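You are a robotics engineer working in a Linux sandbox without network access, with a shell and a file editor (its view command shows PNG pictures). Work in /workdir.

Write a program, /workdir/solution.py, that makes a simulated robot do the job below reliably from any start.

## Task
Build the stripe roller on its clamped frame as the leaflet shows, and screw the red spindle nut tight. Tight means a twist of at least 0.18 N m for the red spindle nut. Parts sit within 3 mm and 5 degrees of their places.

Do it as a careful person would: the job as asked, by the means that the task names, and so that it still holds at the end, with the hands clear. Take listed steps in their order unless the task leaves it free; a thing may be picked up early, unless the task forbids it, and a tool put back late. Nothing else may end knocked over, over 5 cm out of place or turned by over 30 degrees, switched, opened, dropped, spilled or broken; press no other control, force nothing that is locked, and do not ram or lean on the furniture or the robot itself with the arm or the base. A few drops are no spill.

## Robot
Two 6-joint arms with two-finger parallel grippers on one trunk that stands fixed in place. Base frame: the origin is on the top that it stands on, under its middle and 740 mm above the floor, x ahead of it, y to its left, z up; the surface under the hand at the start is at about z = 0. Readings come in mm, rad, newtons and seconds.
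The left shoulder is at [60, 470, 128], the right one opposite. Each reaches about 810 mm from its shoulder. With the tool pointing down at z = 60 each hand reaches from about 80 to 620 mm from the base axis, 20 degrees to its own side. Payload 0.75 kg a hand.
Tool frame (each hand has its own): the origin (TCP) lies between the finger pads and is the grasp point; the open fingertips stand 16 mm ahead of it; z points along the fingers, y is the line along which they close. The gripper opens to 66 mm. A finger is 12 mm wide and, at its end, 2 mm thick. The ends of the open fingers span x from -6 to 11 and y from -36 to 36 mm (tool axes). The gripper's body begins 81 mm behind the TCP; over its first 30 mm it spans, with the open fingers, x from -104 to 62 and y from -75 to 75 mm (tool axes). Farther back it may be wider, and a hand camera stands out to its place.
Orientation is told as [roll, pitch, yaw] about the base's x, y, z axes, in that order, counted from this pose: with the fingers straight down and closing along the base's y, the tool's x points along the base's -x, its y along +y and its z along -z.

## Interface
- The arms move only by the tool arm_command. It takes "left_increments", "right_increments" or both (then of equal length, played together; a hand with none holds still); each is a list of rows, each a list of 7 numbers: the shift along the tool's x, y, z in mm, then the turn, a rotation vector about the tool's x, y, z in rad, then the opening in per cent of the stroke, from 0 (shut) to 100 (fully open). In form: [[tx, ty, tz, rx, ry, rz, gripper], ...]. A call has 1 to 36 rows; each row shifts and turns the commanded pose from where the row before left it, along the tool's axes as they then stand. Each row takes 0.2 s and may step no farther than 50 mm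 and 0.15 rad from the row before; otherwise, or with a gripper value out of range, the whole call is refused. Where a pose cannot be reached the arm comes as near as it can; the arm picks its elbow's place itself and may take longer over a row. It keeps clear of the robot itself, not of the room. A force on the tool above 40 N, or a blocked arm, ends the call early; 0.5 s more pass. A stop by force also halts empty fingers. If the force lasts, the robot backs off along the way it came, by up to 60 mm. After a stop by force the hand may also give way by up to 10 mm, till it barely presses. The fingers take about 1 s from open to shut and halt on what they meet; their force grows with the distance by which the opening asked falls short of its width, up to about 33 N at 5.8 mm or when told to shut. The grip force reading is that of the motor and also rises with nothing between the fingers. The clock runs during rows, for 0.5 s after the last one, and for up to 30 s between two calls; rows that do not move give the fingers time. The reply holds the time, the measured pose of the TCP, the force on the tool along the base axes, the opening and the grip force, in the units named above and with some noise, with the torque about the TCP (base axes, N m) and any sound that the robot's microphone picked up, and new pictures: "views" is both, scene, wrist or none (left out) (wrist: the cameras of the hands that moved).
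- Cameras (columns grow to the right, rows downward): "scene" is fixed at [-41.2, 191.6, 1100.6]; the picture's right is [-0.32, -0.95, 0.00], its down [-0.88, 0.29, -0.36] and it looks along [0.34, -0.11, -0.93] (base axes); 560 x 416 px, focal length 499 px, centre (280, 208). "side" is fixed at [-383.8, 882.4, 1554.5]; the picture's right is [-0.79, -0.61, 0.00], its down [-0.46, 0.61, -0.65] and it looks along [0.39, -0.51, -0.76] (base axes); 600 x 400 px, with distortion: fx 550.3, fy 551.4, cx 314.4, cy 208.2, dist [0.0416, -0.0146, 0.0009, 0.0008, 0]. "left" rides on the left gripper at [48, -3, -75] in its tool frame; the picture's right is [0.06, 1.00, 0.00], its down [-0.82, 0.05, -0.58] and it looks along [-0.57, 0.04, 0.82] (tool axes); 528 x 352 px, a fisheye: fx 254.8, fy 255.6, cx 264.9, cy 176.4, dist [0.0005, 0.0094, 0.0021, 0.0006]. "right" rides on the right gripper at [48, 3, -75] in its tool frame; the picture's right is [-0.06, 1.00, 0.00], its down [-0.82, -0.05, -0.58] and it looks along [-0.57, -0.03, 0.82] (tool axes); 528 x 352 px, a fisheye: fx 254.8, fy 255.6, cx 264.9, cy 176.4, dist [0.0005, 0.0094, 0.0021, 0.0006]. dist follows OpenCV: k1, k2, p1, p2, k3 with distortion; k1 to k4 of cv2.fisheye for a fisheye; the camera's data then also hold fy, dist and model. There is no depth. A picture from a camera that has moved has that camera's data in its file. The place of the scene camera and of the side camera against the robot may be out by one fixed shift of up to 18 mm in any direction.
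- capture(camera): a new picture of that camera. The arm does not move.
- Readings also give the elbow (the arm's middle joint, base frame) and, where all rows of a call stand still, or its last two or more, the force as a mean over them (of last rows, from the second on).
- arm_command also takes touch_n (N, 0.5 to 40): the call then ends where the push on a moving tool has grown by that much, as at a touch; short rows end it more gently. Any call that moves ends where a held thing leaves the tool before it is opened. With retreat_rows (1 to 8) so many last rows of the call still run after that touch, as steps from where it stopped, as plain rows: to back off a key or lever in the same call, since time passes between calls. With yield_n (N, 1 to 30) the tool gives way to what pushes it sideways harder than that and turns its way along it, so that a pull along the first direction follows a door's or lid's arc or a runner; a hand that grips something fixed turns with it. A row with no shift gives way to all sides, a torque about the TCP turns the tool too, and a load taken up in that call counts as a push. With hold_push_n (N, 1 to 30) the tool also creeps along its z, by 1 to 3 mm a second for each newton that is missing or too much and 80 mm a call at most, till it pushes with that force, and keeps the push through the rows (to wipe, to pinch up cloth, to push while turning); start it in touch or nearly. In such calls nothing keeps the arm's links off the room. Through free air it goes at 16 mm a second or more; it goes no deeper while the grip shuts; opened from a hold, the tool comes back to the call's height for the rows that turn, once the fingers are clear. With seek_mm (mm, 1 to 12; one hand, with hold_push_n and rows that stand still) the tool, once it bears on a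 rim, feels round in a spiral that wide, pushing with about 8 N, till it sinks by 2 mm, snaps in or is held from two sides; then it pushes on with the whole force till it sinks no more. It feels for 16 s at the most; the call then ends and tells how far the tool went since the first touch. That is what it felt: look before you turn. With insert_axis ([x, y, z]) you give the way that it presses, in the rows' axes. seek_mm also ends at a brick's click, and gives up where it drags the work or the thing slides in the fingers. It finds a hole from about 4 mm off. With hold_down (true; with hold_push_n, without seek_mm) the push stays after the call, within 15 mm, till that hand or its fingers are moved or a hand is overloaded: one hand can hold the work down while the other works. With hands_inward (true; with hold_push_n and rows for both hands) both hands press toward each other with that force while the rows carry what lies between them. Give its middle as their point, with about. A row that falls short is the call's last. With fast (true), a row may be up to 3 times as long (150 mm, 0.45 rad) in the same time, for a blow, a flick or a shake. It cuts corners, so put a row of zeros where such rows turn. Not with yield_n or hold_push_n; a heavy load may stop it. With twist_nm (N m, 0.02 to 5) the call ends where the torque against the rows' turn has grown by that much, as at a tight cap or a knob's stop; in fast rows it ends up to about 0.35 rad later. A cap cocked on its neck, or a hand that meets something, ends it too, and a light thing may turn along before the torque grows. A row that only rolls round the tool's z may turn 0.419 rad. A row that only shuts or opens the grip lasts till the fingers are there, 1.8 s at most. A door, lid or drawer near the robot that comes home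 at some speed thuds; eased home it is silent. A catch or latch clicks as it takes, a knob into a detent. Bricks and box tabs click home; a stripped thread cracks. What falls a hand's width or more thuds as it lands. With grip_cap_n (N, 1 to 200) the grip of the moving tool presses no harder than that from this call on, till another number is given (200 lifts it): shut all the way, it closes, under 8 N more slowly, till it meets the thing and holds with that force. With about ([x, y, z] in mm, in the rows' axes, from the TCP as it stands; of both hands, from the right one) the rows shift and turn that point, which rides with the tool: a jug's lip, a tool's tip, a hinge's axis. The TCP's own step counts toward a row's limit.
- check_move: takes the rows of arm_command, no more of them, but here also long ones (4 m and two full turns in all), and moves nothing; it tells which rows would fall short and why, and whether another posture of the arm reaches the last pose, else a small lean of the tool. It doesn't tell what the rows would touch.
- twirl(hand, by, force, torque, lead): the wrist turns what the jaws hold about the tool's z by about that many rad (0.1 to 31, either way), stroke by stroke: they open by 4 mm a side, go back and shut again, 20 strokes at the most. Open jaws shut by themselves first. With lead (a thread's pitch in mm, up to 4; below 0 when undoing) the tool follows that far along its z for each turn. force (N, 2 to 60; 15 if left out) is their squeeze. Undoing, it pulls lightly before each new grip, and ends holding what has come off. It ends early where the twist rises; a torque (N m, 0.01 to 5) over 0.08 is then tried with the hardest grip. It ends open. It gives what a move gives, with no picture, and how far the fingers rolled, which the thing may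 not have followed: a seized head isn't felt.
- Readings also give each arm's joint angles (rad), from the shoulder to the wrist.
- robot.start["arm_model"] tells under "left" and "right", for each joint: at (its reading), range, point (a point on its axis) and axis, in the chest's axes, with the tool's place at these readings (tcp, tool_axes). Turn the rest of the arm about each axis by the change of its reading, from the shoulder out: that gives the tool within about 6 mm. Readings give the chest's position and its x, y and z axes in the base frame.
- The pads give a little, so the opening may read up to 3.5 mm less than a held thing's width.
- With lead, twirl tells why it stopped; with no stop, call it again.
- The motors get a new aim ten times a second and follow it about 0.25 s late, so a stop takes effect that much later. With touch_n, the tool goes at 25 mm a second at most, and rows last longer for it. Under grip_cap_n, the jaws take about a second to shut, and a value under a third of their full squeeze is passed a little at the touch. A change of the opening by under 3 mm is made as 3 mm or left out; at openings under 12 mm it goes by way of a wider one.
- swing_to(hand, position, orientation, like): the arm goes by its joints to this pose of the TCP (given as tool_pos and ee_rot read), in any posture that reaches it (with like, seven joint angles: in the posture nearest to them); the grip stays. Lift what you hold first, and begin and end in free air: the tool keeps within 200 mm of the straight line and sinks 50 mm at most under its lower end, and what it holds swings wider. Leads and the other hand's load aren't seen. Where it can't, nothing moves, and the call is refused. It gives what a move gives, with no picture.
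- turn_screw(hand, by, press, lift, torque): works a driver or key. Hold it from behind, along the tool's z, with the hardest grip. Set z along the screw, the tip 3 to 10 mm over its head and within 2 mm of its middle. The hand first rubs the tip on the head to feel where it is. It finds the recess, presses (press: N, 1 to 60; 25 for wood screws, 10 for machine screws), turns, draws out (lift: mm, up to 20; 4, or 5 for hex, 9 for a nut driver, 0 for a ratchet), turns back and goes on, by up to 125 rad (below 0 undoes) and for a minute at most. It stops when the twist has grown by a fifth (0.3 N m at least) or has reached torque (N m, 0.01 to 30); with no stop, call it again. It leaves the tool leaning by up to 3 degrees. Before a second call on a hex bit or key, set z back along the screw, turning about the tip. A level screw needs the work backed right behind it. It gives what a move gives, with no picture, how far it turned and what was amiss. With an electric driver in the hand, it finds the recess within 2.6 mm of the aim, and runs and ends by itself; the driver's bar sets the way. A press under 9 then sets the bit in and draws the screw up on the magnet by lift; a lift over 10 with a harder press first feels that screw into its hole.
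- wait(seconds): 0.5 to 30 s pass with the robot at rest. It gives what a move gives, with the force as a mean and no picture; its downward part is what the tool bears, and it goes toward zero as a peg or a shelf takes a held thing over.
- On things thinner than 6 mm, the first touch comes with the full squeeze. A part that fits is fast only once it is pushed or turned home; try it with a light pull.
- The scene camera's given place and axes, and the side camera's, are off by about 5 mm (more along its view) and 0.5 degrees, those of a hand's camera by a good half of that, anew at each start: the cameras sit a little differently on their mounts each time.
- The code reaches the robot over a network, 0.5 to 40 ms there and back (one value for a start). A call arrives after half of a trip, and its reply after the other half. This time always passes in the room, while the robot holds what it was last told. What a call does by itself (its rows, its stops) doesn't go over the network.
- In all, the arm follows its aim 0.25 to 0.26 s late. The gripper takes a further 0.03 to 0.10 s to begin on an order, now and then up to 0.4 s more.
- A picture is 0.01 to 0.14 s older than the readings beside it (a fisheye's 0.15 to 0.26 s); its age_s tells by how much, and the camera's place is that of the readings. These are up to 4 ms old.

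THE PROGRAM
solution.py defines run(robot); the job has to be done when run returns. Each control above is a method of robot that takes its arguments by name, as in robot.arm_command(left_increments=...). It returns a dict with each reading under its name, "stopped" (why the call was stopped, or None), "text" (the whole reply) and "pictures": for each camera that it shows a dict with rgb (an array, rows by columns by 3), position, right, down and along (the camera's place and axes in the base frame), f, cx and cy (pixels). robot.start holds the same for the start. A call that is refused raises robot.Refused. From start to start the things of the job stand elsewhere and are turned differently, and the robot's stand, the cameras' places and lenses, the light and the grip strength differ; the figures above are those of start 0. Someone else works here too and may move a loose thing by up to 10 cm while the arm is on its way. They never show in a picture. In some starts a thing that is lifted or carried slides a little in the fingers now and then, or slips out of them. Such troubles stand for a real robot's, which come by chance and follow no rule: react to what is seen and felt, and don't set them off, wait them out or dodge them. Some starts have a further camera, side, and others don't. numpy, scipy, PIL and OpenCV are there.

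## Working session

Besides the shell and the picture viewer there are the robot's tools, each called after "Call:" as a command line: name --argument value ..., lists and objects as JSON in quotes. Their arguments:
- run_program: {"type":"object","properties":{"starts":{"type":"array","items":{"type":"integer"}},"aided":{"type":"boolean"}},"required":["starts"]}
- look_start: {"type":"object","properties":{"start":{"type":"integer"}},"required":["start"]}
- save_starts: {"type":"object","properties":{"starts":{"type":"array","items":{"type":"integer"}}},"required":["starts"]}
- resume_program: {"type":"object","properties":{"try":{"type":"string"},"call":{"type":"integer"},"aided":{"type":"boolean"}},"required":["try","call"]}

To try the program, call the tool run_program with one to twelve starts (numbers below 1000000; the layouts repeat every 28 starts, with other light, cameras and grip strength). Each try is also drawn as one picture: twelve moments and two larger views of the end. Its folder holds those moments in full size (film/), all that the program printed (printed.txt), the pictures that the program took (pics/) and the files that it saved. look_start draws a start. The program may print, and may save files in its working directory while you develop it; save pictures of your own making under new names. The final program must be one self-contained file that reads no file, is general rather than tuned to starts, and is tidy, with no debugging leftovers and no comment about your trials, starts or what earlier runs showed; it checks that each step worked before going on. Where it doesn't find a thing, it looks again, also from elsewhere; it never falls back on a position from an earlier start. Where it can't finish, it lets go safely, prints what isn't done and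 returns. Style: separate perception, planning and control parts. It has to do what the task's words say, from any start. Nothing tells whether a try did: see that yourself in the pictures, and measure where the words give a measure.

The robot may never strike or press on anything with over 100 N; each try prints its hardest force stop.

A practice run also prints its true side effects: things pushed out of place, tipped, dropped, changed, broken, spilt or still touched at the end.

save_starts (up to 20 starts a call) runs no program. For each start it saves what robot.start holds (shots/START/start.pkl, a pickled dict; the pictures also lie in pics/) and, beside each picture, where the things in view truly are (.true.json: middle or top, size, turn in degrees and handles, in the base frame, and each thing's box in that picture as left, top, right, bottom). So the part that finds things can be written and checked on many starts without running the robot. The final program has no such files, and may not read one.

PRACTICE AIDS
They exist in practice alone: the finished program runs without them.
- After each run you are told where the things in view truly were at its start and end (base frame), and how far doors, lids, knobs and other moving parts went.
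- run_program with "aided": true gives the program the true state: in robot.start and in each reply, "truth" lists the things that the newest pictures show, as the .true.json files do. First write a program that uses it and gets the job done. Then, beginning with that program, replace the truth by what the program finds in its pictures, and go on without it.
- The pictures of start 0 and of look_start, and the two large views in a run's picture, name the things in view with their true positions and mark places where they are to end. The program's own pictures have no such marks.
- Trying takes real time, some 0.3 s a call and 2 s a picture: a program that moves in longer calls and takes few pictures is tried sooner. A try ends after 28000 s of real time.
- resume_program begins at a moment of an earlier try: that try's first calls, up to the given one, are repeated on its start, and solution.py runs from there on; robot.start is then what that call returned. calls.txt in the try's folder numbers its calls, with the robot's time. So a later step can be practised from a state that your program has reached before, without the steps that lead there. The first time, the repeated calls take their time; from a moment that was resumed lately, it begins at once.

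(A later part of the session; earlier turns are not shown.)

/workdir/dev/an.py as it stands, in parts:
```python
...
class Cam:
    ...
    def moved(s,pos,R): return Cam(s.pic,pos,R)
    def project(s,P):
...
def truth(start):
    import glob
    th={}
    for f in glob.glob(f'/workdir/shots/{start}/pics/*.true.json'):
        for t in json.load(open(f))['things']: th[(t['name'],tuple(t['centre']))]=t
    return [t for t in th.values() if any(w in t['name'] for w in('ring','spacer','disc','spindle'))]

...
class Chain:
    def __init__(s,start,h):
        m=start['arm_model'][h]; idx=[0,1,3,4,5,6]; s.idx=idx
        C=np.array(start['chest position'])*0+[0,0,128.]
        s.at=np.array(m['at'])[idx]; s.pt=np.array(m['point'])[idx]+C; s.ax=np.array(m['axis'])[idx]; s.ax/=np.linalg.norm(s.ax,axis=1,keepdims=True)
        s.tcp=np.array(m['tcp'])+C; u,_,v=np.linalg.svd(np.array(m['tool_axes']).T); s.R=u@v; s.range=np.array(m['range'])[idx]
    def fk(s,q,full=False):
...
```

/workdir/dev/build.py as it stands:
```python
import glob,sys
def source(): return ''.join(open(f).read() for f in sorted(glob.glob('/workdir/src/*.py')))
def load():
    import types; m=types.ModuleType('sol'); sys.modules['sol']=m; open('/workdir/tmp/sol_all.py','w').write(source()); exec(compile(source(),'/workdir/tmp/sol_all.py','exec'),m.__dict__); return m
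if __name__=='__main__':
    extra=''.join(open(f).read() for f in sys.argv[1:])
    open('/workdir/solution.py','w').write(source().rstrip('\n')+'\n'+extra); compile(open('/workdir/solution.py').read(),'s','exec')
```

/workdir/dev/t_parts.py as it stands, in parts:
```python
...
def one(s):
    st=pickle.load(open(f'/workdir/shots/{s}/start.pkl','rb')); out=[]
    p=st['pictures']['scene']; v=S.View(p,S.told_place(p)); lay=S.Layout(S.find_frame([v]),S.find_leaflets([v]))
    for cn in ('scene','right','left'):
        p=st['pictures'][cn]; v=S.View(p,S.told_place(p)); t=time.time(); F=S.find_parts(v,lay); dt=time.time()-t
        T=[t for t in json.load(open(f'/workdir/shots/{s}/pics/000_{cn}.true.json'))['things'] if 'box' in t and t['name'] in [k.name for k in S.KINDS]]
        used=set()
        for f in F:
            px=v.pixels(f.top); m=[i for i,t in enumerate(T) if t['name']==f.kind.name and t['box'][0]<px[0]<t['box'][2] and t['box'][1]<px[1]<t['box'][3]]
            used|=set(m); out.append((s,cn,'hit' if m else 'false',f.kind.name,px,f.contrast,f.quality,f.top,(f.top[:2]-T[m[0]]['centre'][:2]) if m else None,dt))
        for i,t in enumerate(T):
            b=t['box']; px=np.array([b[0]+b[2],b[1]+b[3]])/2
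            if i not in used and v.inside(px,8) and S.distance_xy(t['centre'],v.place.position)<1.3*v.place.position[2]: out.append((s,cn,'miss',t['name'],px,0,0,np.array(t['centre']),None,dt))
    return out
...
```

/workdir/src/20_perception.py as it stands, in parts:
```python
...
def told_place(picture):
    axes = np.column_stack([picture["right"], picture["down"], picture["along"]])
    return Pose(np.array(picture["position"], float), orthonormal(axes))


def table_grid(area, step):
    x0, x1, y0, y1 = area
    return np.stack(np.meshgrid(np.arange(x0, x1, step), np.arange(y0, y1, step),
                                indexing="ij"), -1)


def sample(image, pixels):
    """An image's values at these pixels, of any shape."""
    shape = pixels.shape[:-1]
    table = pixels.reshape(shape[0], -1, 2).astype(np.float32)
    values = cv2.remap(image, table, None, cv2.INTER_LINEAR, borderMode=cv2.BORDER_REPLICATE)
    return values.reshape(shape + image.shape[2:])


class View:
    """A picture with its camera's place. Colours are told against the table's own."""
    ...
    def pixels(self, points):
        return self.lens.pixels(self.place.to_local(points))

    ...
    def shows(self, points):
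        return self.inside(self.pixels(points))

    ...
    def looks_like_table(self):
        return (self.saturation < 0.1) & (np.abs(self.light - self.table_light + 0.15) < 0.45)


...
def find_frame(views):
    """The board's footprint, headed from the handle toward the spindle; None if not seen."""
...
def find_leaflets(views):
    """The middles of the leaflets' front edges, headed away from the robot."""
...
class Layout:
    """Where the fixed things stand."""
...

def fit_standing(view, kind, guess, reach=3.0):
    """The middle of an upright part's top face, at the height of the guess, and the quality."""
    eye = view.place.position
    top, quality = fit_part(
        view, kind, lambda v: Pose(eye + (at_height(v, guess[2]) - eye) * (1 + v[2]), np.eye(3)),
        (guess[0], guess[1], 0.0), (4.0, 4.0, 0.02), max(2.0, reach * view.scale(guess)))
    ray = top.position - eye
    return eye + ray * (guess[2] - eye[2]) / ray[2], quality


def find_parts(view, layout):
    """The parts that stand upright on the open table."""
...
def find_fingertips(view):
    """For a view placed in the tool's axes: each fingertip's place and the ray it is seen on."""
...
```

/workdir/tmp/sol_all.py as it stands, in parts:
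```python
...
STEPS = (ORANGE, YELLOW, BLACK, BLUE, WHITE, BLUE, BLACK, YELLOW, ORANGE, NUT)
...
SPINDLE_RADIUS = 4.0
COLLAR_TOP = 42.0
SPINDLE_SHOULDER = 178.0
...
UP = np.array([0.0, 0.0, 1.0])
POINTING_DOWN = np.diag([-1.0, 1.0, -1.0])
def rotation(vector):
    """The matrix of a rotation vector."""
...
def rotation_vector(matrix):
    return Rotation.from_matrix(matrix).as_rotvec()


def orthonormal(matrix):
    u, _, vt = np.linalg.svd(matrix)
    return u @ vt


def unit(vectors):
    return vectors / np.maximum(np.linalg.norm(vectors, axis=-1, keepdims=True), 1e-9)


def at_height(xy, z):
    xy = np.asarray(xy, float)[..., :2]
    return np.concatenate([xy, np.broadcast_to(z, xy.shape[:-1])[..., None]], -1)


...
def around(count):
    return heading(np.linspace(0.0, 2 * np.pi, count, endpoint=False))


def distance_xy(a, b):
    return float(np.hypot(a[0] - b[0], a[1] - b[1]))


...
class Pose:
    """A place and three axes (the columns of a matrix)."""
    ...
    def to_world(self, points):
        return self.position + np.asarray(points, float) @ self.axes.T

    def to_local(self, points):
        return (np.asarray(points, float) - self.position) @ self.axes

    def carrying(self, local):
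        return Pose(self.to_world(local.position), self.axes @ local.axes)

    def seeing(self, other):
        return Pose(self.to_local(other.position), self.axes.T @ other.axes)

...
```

View /workdir/tmp/a.png

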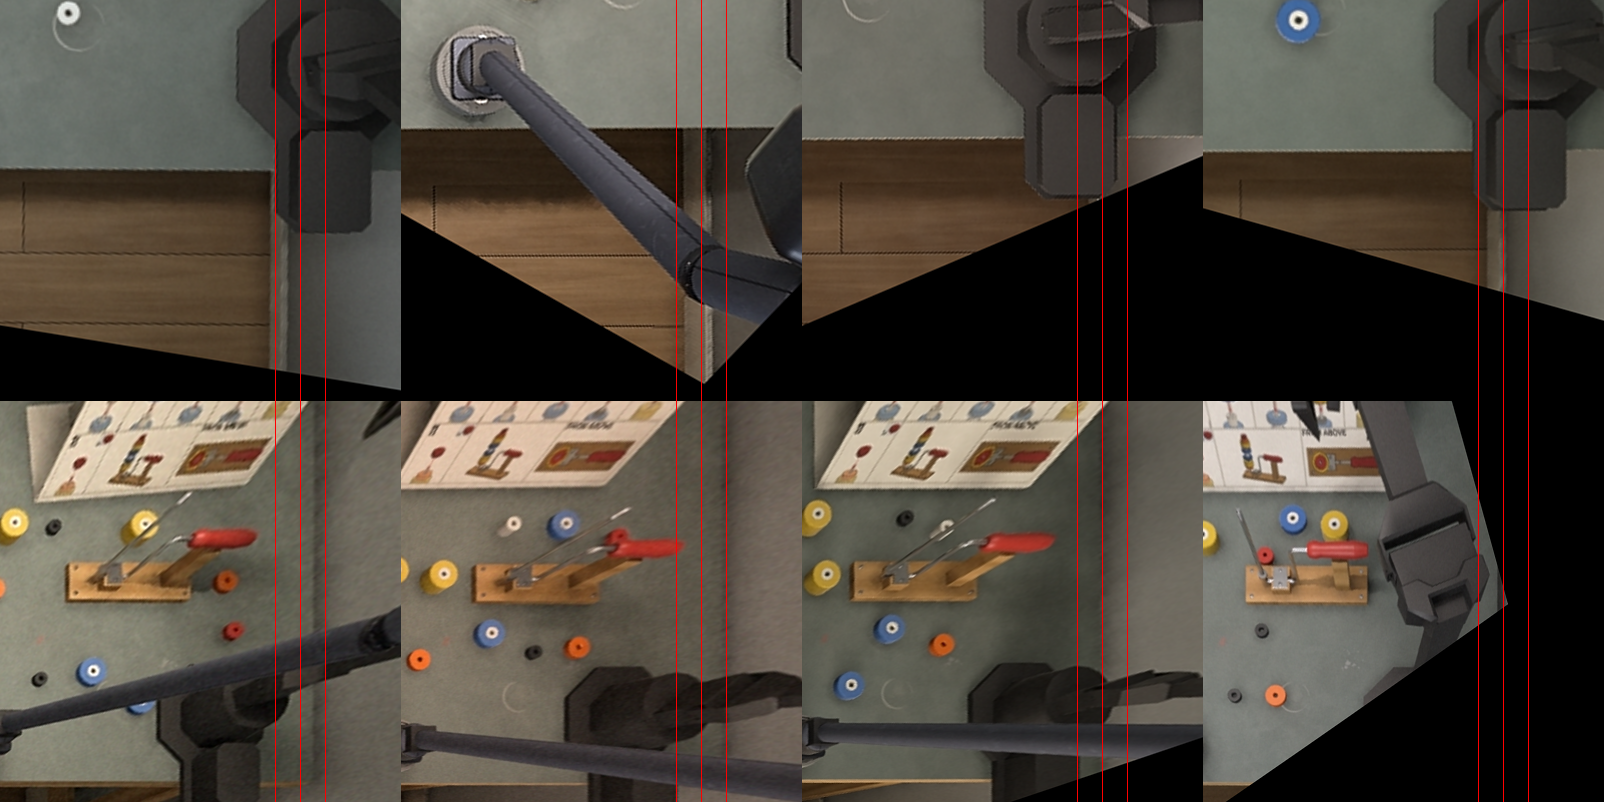

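```bash
cd /workdir; cat > tmp/v.py <<'E'
import sys; sys.path.insert(0,'dev')
from an import *
np.set_printoptions(suppress=True,precision=1)
L=pickle.load(open('runs/009_start28/log.pkl','rb'))
PS=pickle.load(open('tmp/poses28.pkl','rb'))
def cam(h,i): return Cam(L[i][2]['pictures'][h]).moved(*PS[h,i])
def tri(obs):
    A=np.zeros((3,3));b=np.zeros(3)
    for c,px in obs:
        r=c.rays(np.array(px,float)); M=np.eye(3)-np.outer(r,r); A+=M;b+=M@c.pos
    P=np.linalg.solve(A,b); return P,[c.project(P)-px for c,px in obs]
def pr(c,u,v): return c,c.project(np.array([485-.6*v,-70-.6*u,12.]))
print(tri([pr(cam('right',2),497,193),pr(cam('right',12),452,223)]))
print(tri([pr(cam('right',2),223,196),pr(cam('right',12),190,224)]))
print(L[3][2]['pictures']['right']['right'],L[3][2]['pictures']['right']['position'],L[3][2]['pictures']['right'].keys())
E
python3 tmp/v.py
cat >> src/20_perception.py <<'E'

# ---- The spindle


def spindle_profile(view, xy, offsets):
    """The way square to the line of sight, and how clearly the shaft shows at offsets along it."""
    sideways = np.cross(UP, unit((at_height(xy, 0.0) - view.place.position) * [1, 1, 0]))
    shaft = at_height(np.tile(xy, (48, 1)), np.linspace(SPINDLE_SHOULDER - 75, SPINDLE_SHOULDER - 4, 48))

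    def edge(at):
        sides = [sample(view.rgb, view.pixels(shaft + (at + step)[:, None, None] * sideways))
                 for step in (-0.3, 0.3)]
        stretches = (sides[1] - sides[0]).reshape(len(at), 6, -1, 3).mean(2)
        return np.sqrt(np.linalg.norm(stretches, axis=-1)).mean(1)

    return sideways[:2], np.sqrt(edge(offsets - SPINDLE_RADIUS) * edge(offsets + SPINDLE_RADIUS))


def find_spindle(views, guess):
    """Where the spindle stands, from its outline in views from several sides; None if unclear."""
    offsets = np.arange(-10.0, 10.01, 0.1)
    shifts = table_grid((-7, 7, -7, 7), 0.1).reshape(-1, 2)
    scores = []
    for view in views:
        sideways, profile = spindle_profile(view, guess, offsets)
        scores.append(np.interp(shifts @ sideways, offsets, profile / np.median(profile)))
    best = np.mean(scores, 0).argmax()
    return guess + shifts[best] if np.median(scores, 0)[best] > 1.3 else None

E
cat > src/30_model.py <<'E'

# --------------------------------------------------------------------------------------
# The arms: kinematics, and calibration from the pictures
# --------------------------------------------------------------------------------------

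MOVING_JOINTS = [0, 1, 3, 4, 5, 6]
CHEST = np.array([0.0, 0.0, 128.0])


def read_pose(reply, side):
    axes = Rotation.from_euler("xyz", reply[f"{side}_ee_rot"]).as_matrix() @ POINTING_DOWN
    return Pose(np.array(reply[f"{side}_tool_pos"], float), axes)


class Chain:
    """The kinematics of one arm."""

    def __init__(self, model):
        self.zero = np.array(model["at"])[MOVING_JOINTS]
        self.points = np.array(model["point"])[MOVING_JOINTS] + CHEST
        self.axes = unit(np.array(model["axis"], float)[MOVING_JOINTS])
        self.low, self.high = np.array(model["range"])[MOVING_JOINTS].T
        self.tool = Pose(np.array(model["tcp"]) + CHEST, orthonormal(np.array(model["tool_axes"]).T))

    def forward(self, joints):
        """The tool's pose, each joint's axis, and a point on each axis."""
        turn, shift = np.eye(3), np.zeros(3)
        axes, points = np.empty((6, 3)), np.empty((6, 3))
        for i in range(6):
            axes[i], points[i] = turn @ self.axes[i], turn @ self.points[i] + shift
            turn = turn @ rotation(self.axes[i] * (joints[i] - self.zero[i]))
            shift = points[i] - turn @ self.points[i]
        return Pose(shift, turn).carrying(self.tool), axes, points

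    def pose(self, joints):
        return self.forward(joints)[0]

    def inverse(self, pose, near=None):
        """The joints for a pose, elbow up, or None where it is out of reach."""
        if near is None:
            outward = pose.position - self.points[0]
            waist = math.atan2(outward[1], outward[0])
            yaw = math.atan2(-pose.axes[0, 1], pose.axes[1, 1])
            near = [waist, 0.1, 1.6, 0.0, 1.4, (waist - yaw + np.pi) % (2 * np.pi) - np.pi]
        joints = np.array(near, float)
        for _ in range(30):
            tool, axes, points = self.forward(joints)
            error = np.r_[pose.position - tool.position, 200 * rotation_vector(pose.axes @ tool.axes.T)]
            if np.abs(error).max() < 0.01:
                return joints
            slopes = np.vstack([np.cross(axes, tool.position - points).T, 200 * axes.T])
            joints += np.linalg.solve(slopes.T @ slopes + 4 * np.eye(6), slopes.T @ error).clip(-0.4, 0.4)
        return None

    def allows(self, joints, margin=0.12):
        return (joints is not None and joints[2] > 0.55 and joints[4] > 0.2
                and np.all(joints > self.low + margin) and np.all(joints < self.high - margin))

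    def weight_levers(self, joints):
        """The lever (m) of the hand's weight about each joint."""
        tool, axes, points = self.forward(joints)
        return (axes * np.cross(tool.to_world([0, 0, -120.0]) - points, -UP)).sum(1) / 1000.0


class MountedCamera:
    """A camera whose place on its carrier is a little off: by a shift, then a turn."""

    def __init__(self, mount, shift_spread, turn_spread):
        self.mount = mount
        self.spread = np.repeat([shift_spread, turn_spread], 3)
        self.errors = np.zeros(6)

    def carrier(self, _joints):
        """The carrier's pose, and the twists (turn, speed at the origin) of its own errors."""
        return Pose(np.zeros(3), np.eye(3)), np.zeros((0, 3)), np.zeros((0, 3))

    def on_carrier(self):
        return Pose(self.mount.position + self.errors[:3], rotation(self.errors[3:6]) @ self.mount.axes)

    def place(self, joints=None):
        return self.carrier(joints)[0].carrying(self.on_carrier())

    def place_and_twists(self, joints):
        carrier, turns, speeds = self.carrier(joints)
        place, ways = carrier.carrying(self.on_carrier()), carrier.axes.T
        return (place, np.vstack([np.zeros((3, 3)), ways, turns]),
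                np.vstack([ways, np.cross(place.position, ways), speeds]))


class ArmModel(MountedCamera):
    """An arm with its camera. Its joints are off their readings by an offset and by a sag."""

    def __init__(self, start, side):
        super().__init__(read_pose(start, side).seeing(told_place(start["pictures"][side])), 2.5, 0.006)
        self.side = side
        self.chain = Chain(start["arm_model"][side])
        self.spread = np.r_[self.spread, 0.02, 0.03, 0.03, 0.05, 0.05, 0.07, 1e-6, 0.05, 0.05, 0.1, 0.1, 1e-6]
        self.errors = np.zeros(18)

    def joint_errors(self, joints):
        return self.errors[6:12] + self.errors[12:] * self.chain.weight_levers(joints)

    def true_joints(self, read_joints):
        return read_joints + self.joint_errors(read_joints)

    def read_joints(self, true_joints):
        return true_joints - self.joint_errors(true_joints - self.joint_errors(true_joints))

    def carrier(self, joints):
        if joints is None:
            return Pose(np.zeros(3), np.eye(3)), np.zeros((12, 3)), np.zeros((12, 3))
        tool, axes, points = self.chain.forward(self.true_joints(joints))
        turns = np.vstack([axes, axes * self.chain.weight_levers(joints)[:, None]])
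        return tool, turns, np.cross(np.vstack([points, points]), turns)


@dataclass(eq=False)
class Part:
    """A part on the table: the middle of its top face, and when and how well it was last seen."""
    kind: Kind
    top: np.ndarray
    seen: float = 0.0
    quality: float = 0.0


@dataclass
class Shot:
    """Rays, in a camera's axes, to parts or to fixed points; joints None means the tool's axes."""
    camera: MountedCamera
    joints: np.ndarray
    targets: list
    rays: np.ndarray
    spread: float


def adjust(cameras, shots, rounds=4):
    """Bundle adjustment: the cameras' errors and the parts' places that best explain the shots."""
    parts = list({target: None for shot in shots for target in shot.targets if isinstance(target, Part)})
    spread = np.concatenate([camera.spread for camera in cameras] + [np.full(2 * len(parts), 50.0)])
    first = dict(zip(cameras + parts, np.cumsum([0] + [len(c.spread) for c in cameras] + [2] * len(parts))))
    for remaining in range(rounds - 1, -1, -1):
        prior = np.concatenate([camera.errors for camera in cameras] + [np.zeros(2 * len(parts))])
        normal, pull = np.eye(len(spread)), -prior / spread
        for shot in shots:
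            place, turns, speeds = shot.camera.place_and_twists(shot.joints)
            for target, ray in zip(shot.targets, shot.rays @ place.axes.T):
                point = target.top if isinstance(target, Part) else target
                square = (np.eye(3) - np.outer(ray, ray)) / np.linalg.norm(point - place.position) / shot.spread
                miss, slopes = square @ (point - place.position), np.zeros((3, len(spread)))
                slopes[:, first[shot.camera]:][:, :len(turns)] = -square @ (speeds + np.cross(turns, point)).T
                if isinstance(target, Part):
                    slopes[:, first[target]:][:, :2] = square[:, :2]
                slopes *= spread
                weight = 1.0 / (1.0 + miss @ miss / (2.5 * 2.0 ** max(remaining - 1, 0)) ** 2)
                normal += weight * slopes.T @ slopes
                pull -= weight * slopes.T @ miss
        step = np.linalg.solve(normal, pull) * spread
        for camera in cameras:
            camera.errors += step[first[camera]:][:len(camera.errors)]
        for part in parts:
            part.top[:2] += step[first[part]:][:2]


def match_roughly(sightings, parts):
    """Pair sightings from an uncalibrated camera with parts, by the shift that most pairs share."""
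    pairs = [(seen, part) for seen in sightings for part in parts
             if seen.kind is part.kind and distance_xy(seen.top, part.top) < 90]
    best, best_score = [], 0.0
    for pivot, anchor in pairs:
        agreeing = []
        for seen, part in pairs:
            miss = distance_xy(seen.top - pivot.top, part.top - anchor.top)
            if miss < 5 + 0.15 * distance_xy(seen.top, pivot.top):
                agreeing.append((seen, part))
        score = len(agreeing) - distance_xy(pivot.top, anchor.top) / 100
        if score > best_score:
            best, best_score = agreeing, score
    return best if len(best) > 1 else []


class World:
    """What is known: the calibration of the cameras and arms, the fixed things, the loose parts."""

    def __init__(self, start):
        self.arms = {side: ArmModel(start, side) for side in ("left", "right")}
        self.scene = MountedCamera(told_place(start["pictures"]["scene"]), 12.0, 0.01)
        self.layout = Layout()
        self.spindle = None
        self.stack = []
        self.parts = []
        self.shots = []
        self.looks = 0

    def stack_top(self):
        return COLLAR_TOP + sum(kind.height for kind in self.stack)

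    def view(self, camera, joints, picture):
        return View(picture, camera.place(joints))

    def calibrate(self, rounds=4):
        adjust([*self.arms.values(), self.scene], self.shots, rounds)

    def _record(self, camera, joints, view, pairs):
        pairs = [(seen, part) for seen, part in pairs if seen.quality > 0.6]
        if pairs:
            rays = unit(view.place.to_local([seen.top for seen, _ in pairs]))
            spread = 0.35 / view.lens.focal[0]
            self.shots.append(Shot(camera, joints, [part for _, part in pairs], rays, spread))

    def note_fingertips(self, arm, picture):
        seen = find_fingertips(View(picture, arm.mount))
        if seen:
            self.shots.append(Shot(arm, None, [tip for tip, _ in seen], np.array([ray for _, ray in seen]), 0.005))

    def note_roughly(self, camera, joints, picture):
        """Learn a camera's errors from the parts already known, without changing the list of them."""
        view = self.view(camera, joints, picture)
        pairs = match_roughly(find_parts(view, Layout()), self.parts)
        self._record(camera, joints, view, pairs)
        self.calibrate(7)
        return len(pairs)

    def note(self, camera, joints, picture):
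        """Bring the list of parts up to date; gives the (sighting, part) pairs of this picture."""
        view = self.view(camera, joints, picture)
        self.looks += 1
        pairs = []
        for seen in find_parts(view, self.layout):
            same = [part for part in self.parts if part.kind is seen.kind and distance_xy(part.top, seen.top) < 6]
            if not same:
                same = [Part(seen.kind, seen.top.copy())]
                self.parts = [part for part in self.parts
                              if distance_xy(part.top, seen.top) > 0.7 * (part.kind.radius + seen.kind.radius)]
                self.parts += same
            same[0].seen, same[0].quality = self.looks, max(same[0].quality, seen.quality)
            pairs.append((seen, same[0]))
        self._record(camera, joints, view, pairs)
        for part in [part for part in self.parts if part.seen < self.looks]:
            if self._too_many(part.kind) and looks_bare(view, part.kind, part.top):
                self.parts.remove(part)
        return pairs

    def _too_many(self, kind):
        return sum(part.kind is kind for part in self.parts) > STEPS.count(kind) - self.stack.count(kind)

    def forget(self, part):
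        self.parts = [other for other in self.parts if other is not part]

E
python3 - <<'E'
p='/workdir/src/20_perception.py'; s=open(p).read()
s=s.replace('''def fit_standing(''','''def looks_bare(view, kind, top):
    """Whether the bare table shows where a part's top face would be."""
    face = top + around(24) * 0.7 * kind.radius
    table = sample(view.looks_like_table().astype(np.float32), view.pixels(face))
    return view.shows(face).all() and table.mean() > 0.85


def fit_standing(''')
open(p,'w').write(s)
E
cat > tmp/v.py <<'E'
import sys,pickle,time; sys.path.insert(0,'dev')
import numpy as np, cv2
from build import load
from an import truth
np.set_printoptions(suppress=True,precision=2,linewidth=200)
S=load()
L=pickle.load(open('runs/009_start28/log.pkl','rb')); st=L[0][2]
W=S.World(st); v=W.view(W.scene,None,st['pictures']['scene']); W.layout=S.Layout(S.find_frame([v]),S.find_leaflets([v]))
W.note(W.scene,None,st['pictures']['scene']); print(len(W.parts))
def J(h,i):
    r=L[i][2]; return W.arms[h].chain.inverse(S.read_pose(r,h),np.array(r[h+'_joint angles'])[S.MOVING_JOINTS])
def rep(h):
    e=W.arms[h].errors; print(h,'mount',e[:3],np.degrees(e[3:6]),'off',np.degrees(e[6:12]),'sag',e[12:])
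for h,ids in (('right',[2,3,5,6,9,12,16]),('left',[82,83,84,85,86,87])):
    for i in ids:
        t=time.time(); W.note_fingertips(W.arms[h],L[i][2]['pictures'][h]); n=W.note_roughly(W.arms[h],J(h,i),L[i][2]['pictures'][h]); print(i,n,round(time.time()-t,2),end=' '); rep(h)
T=truth(28)
def tr(p): return min((p.top[:2]-t['centre'][:2] for t in T if t['name']==p.kind.name),key=np.linalg.norm)
print(np.array([tr(p) for p in W.parts]).T)
for h,ids in (('right',[4,7,8,10,11,13,14,15,17,18,19,20,21,59,60,62,63,65,66,69]),('left',range(88,96))):
  for i in ids:
    P=W.note(W.arms[h],J(h,i),L[i][2]['pictures'][h]); print(i,len(W.parts),[(s.kind.name.split()[-2][:3],*(s.top-p.top)[:2].round(1).tolist(),round(s.quality,2)) for s,p in P][:5])
    W.calibrate(2)
  rep(h)
print(np.array([tr(p) for p in W.parts]).T)
V=[W.view(W.arms['right'],J('right',i),L[i][2]['pictures']['right']) for i in (2,3,5,6,9,12,16)]
print(S.find_frame(V),S.find_leaflets(V+[W.view(W.scene,None,st['pictures']['scene'])]))
V=[W.view(W.arms['right'],J('right',i),L[i][2]['pictures']['right']) for i in (69,57,17,8,10)]
print(S.find_spindle(V,np.array([327,-123.])))
E
python3 tmp/v.py
```

```text
(array([ 324.1, -329.8,  113.2]), [array([0.2, 0.2]), array([-0. , -0.3])])
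(array([ 324.4, -220.5,  110.2]), [array([0.3, 0.4]), array([-0.1, -0.4])])
[-0.9  0.3 -0. ] [ 245.7 -303.2  340.5] dict_keys(['position', 'right', 'down', 'along', 'f', 'cx', 'cy', 'fy', 'dist', 'model', 'age_s', 'rgb'])
10
2 5 1.06 right mount [-1.34 -0.13 -0.39] [ 0.03 -0.06  0.05] off [-0.    0.07 -0.44 -1.51  0.13  2.07] sag [ 0.    0.   -0.01 -0.    0.   -0.  ]
3 8 1.17 right mount [-1.41 -0.36 -0.3 ] [-0.13 -0.03  0.05] off [ 0.05  0.26 -0.27 -0.29  0.27  1.72] sag [ 0.    0.   -0.01 -0.   -0.02 -0.  ]
5 8 1.52 right mount [-1.61 -0.45 -0.48] [-0.18  0.11  0.05] off [-0.35  0.12  0.05 -0.08 -0.04  1.1 ] sag [ 0.   -0.    0.   -0.04 -0.01 -0.  ]
6 4 1.28 right mount [-1.61 -0.51 -0.56] [-0.23  0.13  0.04] off [-0.39 -0.36  0.1  -0.06  0.03  1.1 ] sag [ 0.    0.01  0.01 -0.04  0.01  0.  ]
9 8 1.79 right mount [-1.66 -0.41 -0.57] [-0.18  0.14  0.06] off [-0.37 -0.51  0.38  0.11 -0.12  1.04] sag [ 0.    0.01  0.   -0.02 -0.04  0.  ]
12 7 1.46 right mount [-1.65 -0.36 -0.58] [-0.16  0.14  0.07] off [-0.37 -0.41  0.24  0.12 -0.17  1.02] sag [ 0.    0.01  0.01 -0.03 -0.05 -0.  ]
16 8 1.33 right mount [-1.64 -0.35 -0.62] [-0.16  0.14  0.08] off [-0.39 -0.39  0.18  0.15 -0.16  0.98] sag [ 0.    0.01  0.01 -0.03 -0.06  0.  ]
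82 6 0.93 left mount [-4.48  1.24  1.53] [-0.02 -0.07  0.01] off [-0.45  0.09 -0.24 -0.08  1.06 -1.69] sag [ 0.  0. -0. -0.  0. -0.]
83 2 0.69 left mount [-4.55  1.02  1.8 ] [-0.14 -0.11 -0.01] off [-0.16 -0.11 -0.07  0.02  1.27 -1.2 ] sag [ 0.   -0.    0.   -0.    0.01  0.  ]
84 6 1.2 left mount [-4.73  1.07  1.71] [-0.13  0.01 -0.01] off [ 0.03 -0.37  0.31 -0.31  0.88 -0.81] sag [ 0.    0.   -0.    0.02  0.01  0.  ]
85 2 1.09 left mount [-4.73  1.08  1.78] [-0.13 -0.   -0.01] off [ 0.03 -0.22  0.08 -0.33  0.95 -0.84] sag [ 0.   -0.    0.01  0.04  0.01  0.  ]
86 5 0.86 left mount [-4.94  0.84  1.77] [-0.24  0.11 -0.05] off [-0.02 -0.52  0.17 -0.19  0.74 -0.94] sag [ 0.    0.01  0.01  0.03 -0.02 -0.  ]
87 3 0.96 left mount [-4.96  0.89  1.77] [-0.22  0.11 -0.04] off [-0.02 -0.46  0.32 -0.22  0.69 -0.92] sag [ 0.    0.    0.01  0.03 -0.03 -0.  ]
[[-2.26 -2.79 -2.13 -2.28 -2.42 -3.43 -2.75 -2.38 -2.25 -2.39]
 [ 0.83  0.53  1.36  0.87 -0.24  1.39  0.23  0.98  0.5   1.13]]
4 10 [('yel', -1.9, -2.0, 0.97), ('blu', -1.2, -0.1, 0.93), ('end', -0.3, -1.3, 0.98), ('spi', -1.3, -1.4, 0.93), ('whi', -0.9, -1.3, 0.99)]
7 10 [('yel', 0.3, 0.6, 0.9), ('end', -0.2, 0.4, 0.97), ('blu', -0.2, 0.2, 0.81), ('spi', -0.0, 0.5, 0.94), ('whi', 0.1, 0.3, 0.95)]
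8 10 [('yel', -0.1, 0.8, 0.98), ('blu', -0.3, 0.2, 0.94), ('blu', -0.4, -0.5, 0.92), ('end', 0.1, -0.1, 0.95), ('whi', -0.1, 0.1, 0.99)]
10 10 [('yel', 0.6, 0.3, 0.96), ('blu', -0.0, 0.2, 0.93), ('end', -0.1, 0.8, 0.97), ('end', 0.9, 0.4, 0.94), ('whi', 0.4, 0.5, 0.99)]
11 10 [('yel', -0.2, -0.9, 0.97), ('blu', 0.2, -1.0, 0.92), ('end', -0.1, -0.5, 0.98), ('spi', 0.5, -0.4, 0.94), ('whi', 0.2, -0.5, 0.99)]
13 10 [('yel', 0.4, 1.1, 0.97), ('blu', 0.4, 1.1, 0.94), ('end', 1.1, 1.5, 0.95), ('spi', 0.1, 1.3, 0.96), ('whi', 0.6, 1.0, 0.99)]
14 10 [('yel', -0.0, -0.4, 0.94), ('blu', -0.6, -0.1, 0.91), ('spi', -0.2, 0.2, 0.95), ('whi', -0.0, -0.1, 0.99), ('end', -0.0, 0.1, 0.57)]
15 11 [('yel', 0.9, 0.2, 0.98), ('yel', 2.1, 1.8, 0.97), ('blu', 1.5, 0.3, 0.93), ('end', 1.4, 0.7, 0.98), ('whi', 1.5, 0.9, 0.99)]
17 10 [('blu', 0.0, -0.0, 0.93), ('yel', -0.1, 0.5, 0.92), ('blu', -0.0, 0.2, 0.86)]
18 10 [('yel', -0.4, 0.3, 0.96), ('blu', -0.3, -0.4, 0.92), ('blu', -0.2, -0.2, 0.9), ('end', 0.1, 0.0, 0.97), ('whi', 0.1, -0.3, 0.99)]
19 10 [('yel', 0.8, 1.2, 0.97), ('yel', 0.9, -0.2, 0.96), ('blu', 1.1, -0.2, 0.91), ('whi', 1.0, 0.6, 0.99), ('bla', 1.1, 0.3, 0.82)]
20 10 [('yel', 0.3, -0.4, 0.97), ('blu', 0.4, -0.5, 0.88), ('blu', 0.2, -0.7, 0.88), ('whi', 0.1, 0.1, 0.99), ('bla', 0.1, -0.1, 0.82)]
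21 10 [('yel', 0.1, 0.3, 0.97), ('end', 0.1, -0.0, 0.95), ('spi', -0.1, 0.1, 0.94), ('whi', -0.0, -0.1, 0.99), ('bla', 0.4, -0.1, 0.81)]
59 10 [('end', -0.0, 0.8, 0.97), ('bla', 0.1, 0.2, 0.83)]
60 10 [('end', -0.2, 0.3, 0.95), ('bla', 0.1, 0.1, 0.88)]
62 10 [('whi', -0.1, 0.1, 0.95), ('bla', -0.0, -0.4, 0.9), ('bla', -0.3, 0.3, 0.71)]
63 10 [('whi', -0.1, 0.1, 0.98), ('bla', -0.1, -0.6, 0.89), ('bla', -0.4, -0.2, 0.55)]
65 10 [('yel', 0.1, 0.6, 0.91), ('whi', 0.0, -0.3, 0.97), ('bla', 0.1, -0.0, 0.79)]
66 10 [('whi', 0.1, -0.3, 0.84), ('bla', 0.1, -0.1, 0.66)]
69 10 [('yel', -0.1, 0.9, 0.98), ('yel', -0.5, 0.2, 0.95), ('blu', -0.4, -0.3, 0.92), ('blu', -0.1, 0.4, 0.77), ('bla', -0.3, 0.4, 0.75)]
right mount [-1.6  -0.16 -0.83] [-0.1   0.18  0.1 ] off [ 0.18 -0.25  0.6   0.22 -0.07  0.94] sag [ 0.    0.01 -0.02 -0.01  0.01 -0.  ]
88 10 [('yel', 0.6, -0.8, 0.98), ('blu', 0.9, -0.1, 0.94), ('blu', 1.2, -0.6, 0.93), ('spi', 1.2, -0.4, 0.97), ('end', 1.7, -0.2, 0.87)]
89 10 [('blu', 0.8, -0.4, 0.86), ('whi', -0.2, 0.0, 0.99), ('spi', 0.2, 0.3, 0.91), ('bla', -0.0, 0.2, 0.81), ('bla', -0.0, -0.4, 0.8)]
90 10 [('blu', 0.3, -0.0, 0.93), ('blu', 0.2, -0.2, 0.87), ('whi', 0.2, -0.6, 0.97), ('bla', 0.1, -0.8, 0.82), ('bla', 0.4, -0.7, 0.82)]
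91 10 [('blu', -0.3, 0.2, 0.93), ('end', 0.2, -0.1, 0.97), ('yel', -0.1, -0.1, 0.82), ('spi', 0.1, -0.1, 0.93), ('whi', -0.3, -0.1, 0.96)]
92 10 [('whi', 0.5, 0.4, 0.99), ('blu', -0.4, 0.6, 0.72)]
93 10 [('blu', 0.8, -0.1, 0.94), ('end', -0.5, -0.5, 0.98), ('blu', 2.3, -0.4, 0.57)]
94 10 [('blu', 0.0, 0.3, 0.94), ('end', 0.6, -0.2, 0.97), ('whi', 0.2, -0.0, 0.99), ('bla', 0.2, -0.3, 0.83), ('bla', 0.2, -0.0, 0.82)]
95 10 [('end', 1.1, -0.2, 0.97), ('spi', 0.6, 0.1, 0.93), ('whi', 0.1, -0.2, 0.98), ('bla', 0.0, -0.0, 0.84), ('blu', 0.2, -0.3, 0.51)]
left mount [-4.89  0.93  1.55] [-0.23  0.17 -0.04] off [-0.03 -0.27  0.04 -0.19  0.82 -1.  ] sag [ 0.    0.    0.01 -0.   -0.02 -0.  ]
[[-2.53 -2.62 -2.46 -2.49 -2.63 -3.19 -2.58 -2.27 -2.16 -2.32]
 [ 0.85  0.26  1.21  0.6  -0.05  0.99  0.31  0.77  0.62  0.91]]
Footprint(middle=array([ 322.95, -204.53]), yaw=np.float64(1.5738226529829875)) [Footprint(middle=array([ 512., -144.]), yaw=np.float64(0.0)), Footprint(middle=array([512., 452.]), yaw=np.float64(0.0))]
[ 322.8 -125.3]
```

```bash
cd /workdir; wc src/*.py dev/*.py; cat src/00_head.py src/10_geometry.py; cat dev/build.py
```

```text
   62   291  1874 src/00_head.py
  111   510  3769 src/10_geometry.py
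  420  2214 18534 src/20_perception.py
  248  1215 11347 src/30_model.py
  103   278  5584 dev/an.py
    7    29   534 dev/build.py
   28    54  1475 dev/e1.py
   32    74  1729 dev/e2.py
   41    79  2203 dev/e3.py
   26    71  1179 dev/e4.py
   44   108  2269 dev/explib.py
   40   134  2306 dev/kfit.py
   48   179  2758 dev/kfit2.py
   84   239  4110 dev/kin.py
   15    53   752 dev/mont.py
   40   136  2350 dev/obs.py
   15    64   879 dev/plot.py
   10    46   740 dev/show_tp.py
   26   102  1498 dev/t_fix.py
   28   139  1990 dev/t_parts.py
 1428  6015 67880 total
"""Build the stripe roller on its clamped frame and screw the spindle nut tight.

Lengths are in mm and angles in rad, in the base frame unless said otherwise.
The file has five parts: geometry, perception, the model of the arms, planning and control.
"""
import math
from dataclasses import dataclass, field

import cv2
import numpy as np
from scipy import ndimage
from scipy.spatial.transform import Rotation


@dataclass(frozen=True)
class Kind:
    """A sort of part: an upright cylinder with a bore. hue is its tint against the table."""
    name: str
    radius: float
    height: float
    bore: float
    hub: float = 0.0
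    hue: float = None


ORANGE = Kind("orange end disc", 20.0, 10.0, 4.5, hue=-38.0)
YELLOW = Kind("wide yellow ring", 26.5, 26.0, 4.5, hub=11.0, hue=-80.0)
BLUE = Kind("narrow blue ring", 26.5, 13.0, 4.5, hub=11.0, hue=126.0)
BLACK = Kind("short black spacer", 13.0, 10.0, 4.5)
WHITE = Kind("long white spacer", 13.0, 20.0, 4.5)
NUT = Kind("red spindle nut", 16.0, 16.0, 3.85, hue=0.0)
KINDS = (YELLOW, BLUE, ORANGE, NUT, WHITE, BLACK)

# The leaflet's order, from the collar up.
STEPS = (ORANGE, YELLOW, BLACK, BLUE, WHITE, BLUE, BLACK, YELLOW, ORANGE, NUT)

# The frame, along its board from the board's middle, and above the table.
BOARD_HALF = np.array([120.0, 35.5])
BOARD_TOP = 12.0
SPINDLE_ALONG = 80.5
SPINDLE_RADIUS = 4.0
COLLAR_TOP = 42.0
SPINDLE_SHOULDER = 178.0
SPINDLE_TOP = 199.0
HANDLE_ALONG = (-140.0, -16.0)
HANDLE_HEIGHT = 110.0

# A leaflet stands like a tent.
LEAFLET_HALF_WIDTH = 210.0
LEAFLET_DEPTH = 193.0
LEAFLET_HEIGHT = 265.0

# The part of the table where things are looked for: x from, x to, y from, y to.
WORK_AREA = (-10.0, 600.0, -630.0, 330.0)

# The robot.
POST_FOOT = 48.0
ARM_BASES = {"left": np.array([60.0, 470.0]), "right": np.array([60.0, -470.0])}
ARM_FOOT = 105.0
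FINGERTIP = 16.0
FULL_OPENING = 66.0


# --------------------------------------------------------------------------------------
# Geometry
# --------------------------------------------------------------------------------------

UP = np.array([0.0, 0.0, 1.0])
POINTING_DOWN = np.diag([-1.0, 1.0, -1.0])


def rotation(vector):
    """The matrix of a rotation vector."""
    x, y, z = vector
    angle = math.sqrt(x * x + y * y + z * z)
    if angle < 1e-12:
        return np.eye(3)
    x, y, z = x / angle, y / angle, z / angle
    c, s = math.cos(angle), math.sin(angle)
    t = 1.0 - c
    return np.array([[t * x * x + c, t * x * y - s * z, t * x * z + s * y],
                     [t * x * y + s * z, t * y * y + c, t * y * z - s * x],
                     [t * x * z - s * y, t * y * z + s * x, t * z * z + c]])


def rotation_vector(matrix):
    return Rotation.from_matrix(matrix).as_rotvec()


def orthonormal(matrix):
    u, _, vt = np.linalg.svd(matrix)
    return u @ vt


def unit(vectors):
    return vectors / np.maximum(np.linalg.norm(vectors, axis=-1, keepdims=True), 1e-9)


def at_height(xy, z):
    xy = np.asarray(xy, float)[..., :2]
    return np.concatenate([xy, np.broadcast_to(z, xy.shape[:-1])[..., None]], -1)


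def heading(angle):
    """Level unit vectors at these angles from the x axis."""
    return np.stack([np.cos(angle), np.sin(angle), np.zeros_like(angle)], -1)


def around(count):
    return heading(np.linspace(0.0, 2 * np.pi, count, endpoint=False))


def distance_xy(a, b):
    return float(np.hypot(a[0] - b[0], a[1] - b[1]))


@dataclass
class Pose:
    """A place and three axes (the columns of a matrix)."""
    position: np.ndarray
    axes: np.ndarray

    def to_world(self, points):
        return self.position + np.asarray(points, float) @ self.axes.T

    def to_local(self, points):
        return (np.asarray(points, float) - self.position) @ self.axes

    def carrying(self, local):
        return Pose(self.to_world(local.position), self.axes @ local.axes)

    def seeing(self, other):
        return Pose(self.to_local(other.position), self.axes.T @ other.axes)

    def shifted(self, shift):
        return Pose(self.position + shift, self.axes)


class Lens:
    """Turns points in a camera's axes into pixels, and pixels into rays."""

    def __init__(self, picture):
        self.focal = np.array([picture["f"], picture.get("fy", picture["f"])])
        self.centre = np.array([picture["cx"], picture["cy"]]) - 0.5
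        self.fisheye = picture.get("model") == "fisheye"
        self.k = np.array(picture.get("dist", [0.0] * 5), float)

    def _fisheye_gain(self, angle):
        k, t = self.k, angle * angle
        return 1 + t * (k[0] + t * (k[1] + t * (k[2] + t * k[3])))

    def pixels(self, points):
        if self.fisheye:
            off_axis = np.hypot(points[..., 0], points[..., 1]) + 1e-9
            angle = np.arctan2(off_axis, points[..., 2])
            flat = points[..., :2] * (angle * self._fisheye_gain(angle) / off_axis)[..., None]
        else:
            k = self.k
            x, y = (points[..., i] / np.maximum(points[..., 2], 1.0) for i in (0, 1))
            r = x * x + y * y
            gain = 1 + r * (k[0] + r * (k[1] + r * k[4]))
            flat = np.stack([x * gain + 2 * k[2] * x * y + k[3] * (r + 2 * x * x),
                             y * gain + k[2] * (r + 2 * y * y) + 2 * k[3] * x * y], -1)
        return flat * self.focal + self.centre

    def fisheye_rays(self, pixels):
        flat = (np.asarray(pixels, float) - self.centre) / self.focal
        seen = np.linalg.norm(flat, axis=-1, keepdims=True) + 1e-9
        angle = seen
        for _ in range(8):
            angle = seen / self._fisheye_gain(angle)
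        return np.concatenate([flat * np.sin(angle) / seen, np.cos(angle)], -1)

import glob,sys
def source(): return ''.join(open(f).read() for f in sorted(glob.glob('/workdir/src/*.py')))
def load():
    import types; m=types.ModuleType('sol'); sys.modules['sol']=m; open('/workdir/tmp/sol_all.py','w').write(source()); exec(compile(source(),'/workdir/tmp/sol_all.py','exec'),m.__dict__); return m
if __name__=='__main__':
    extra=''.join(open(f).read() for f in sys.argv[1:])
    open('/workdir/solution.py','w').write(source().rstrip('\n')+'\n'+extra); compile(open('/workdir/solution.py').read(),'s','exec')
```

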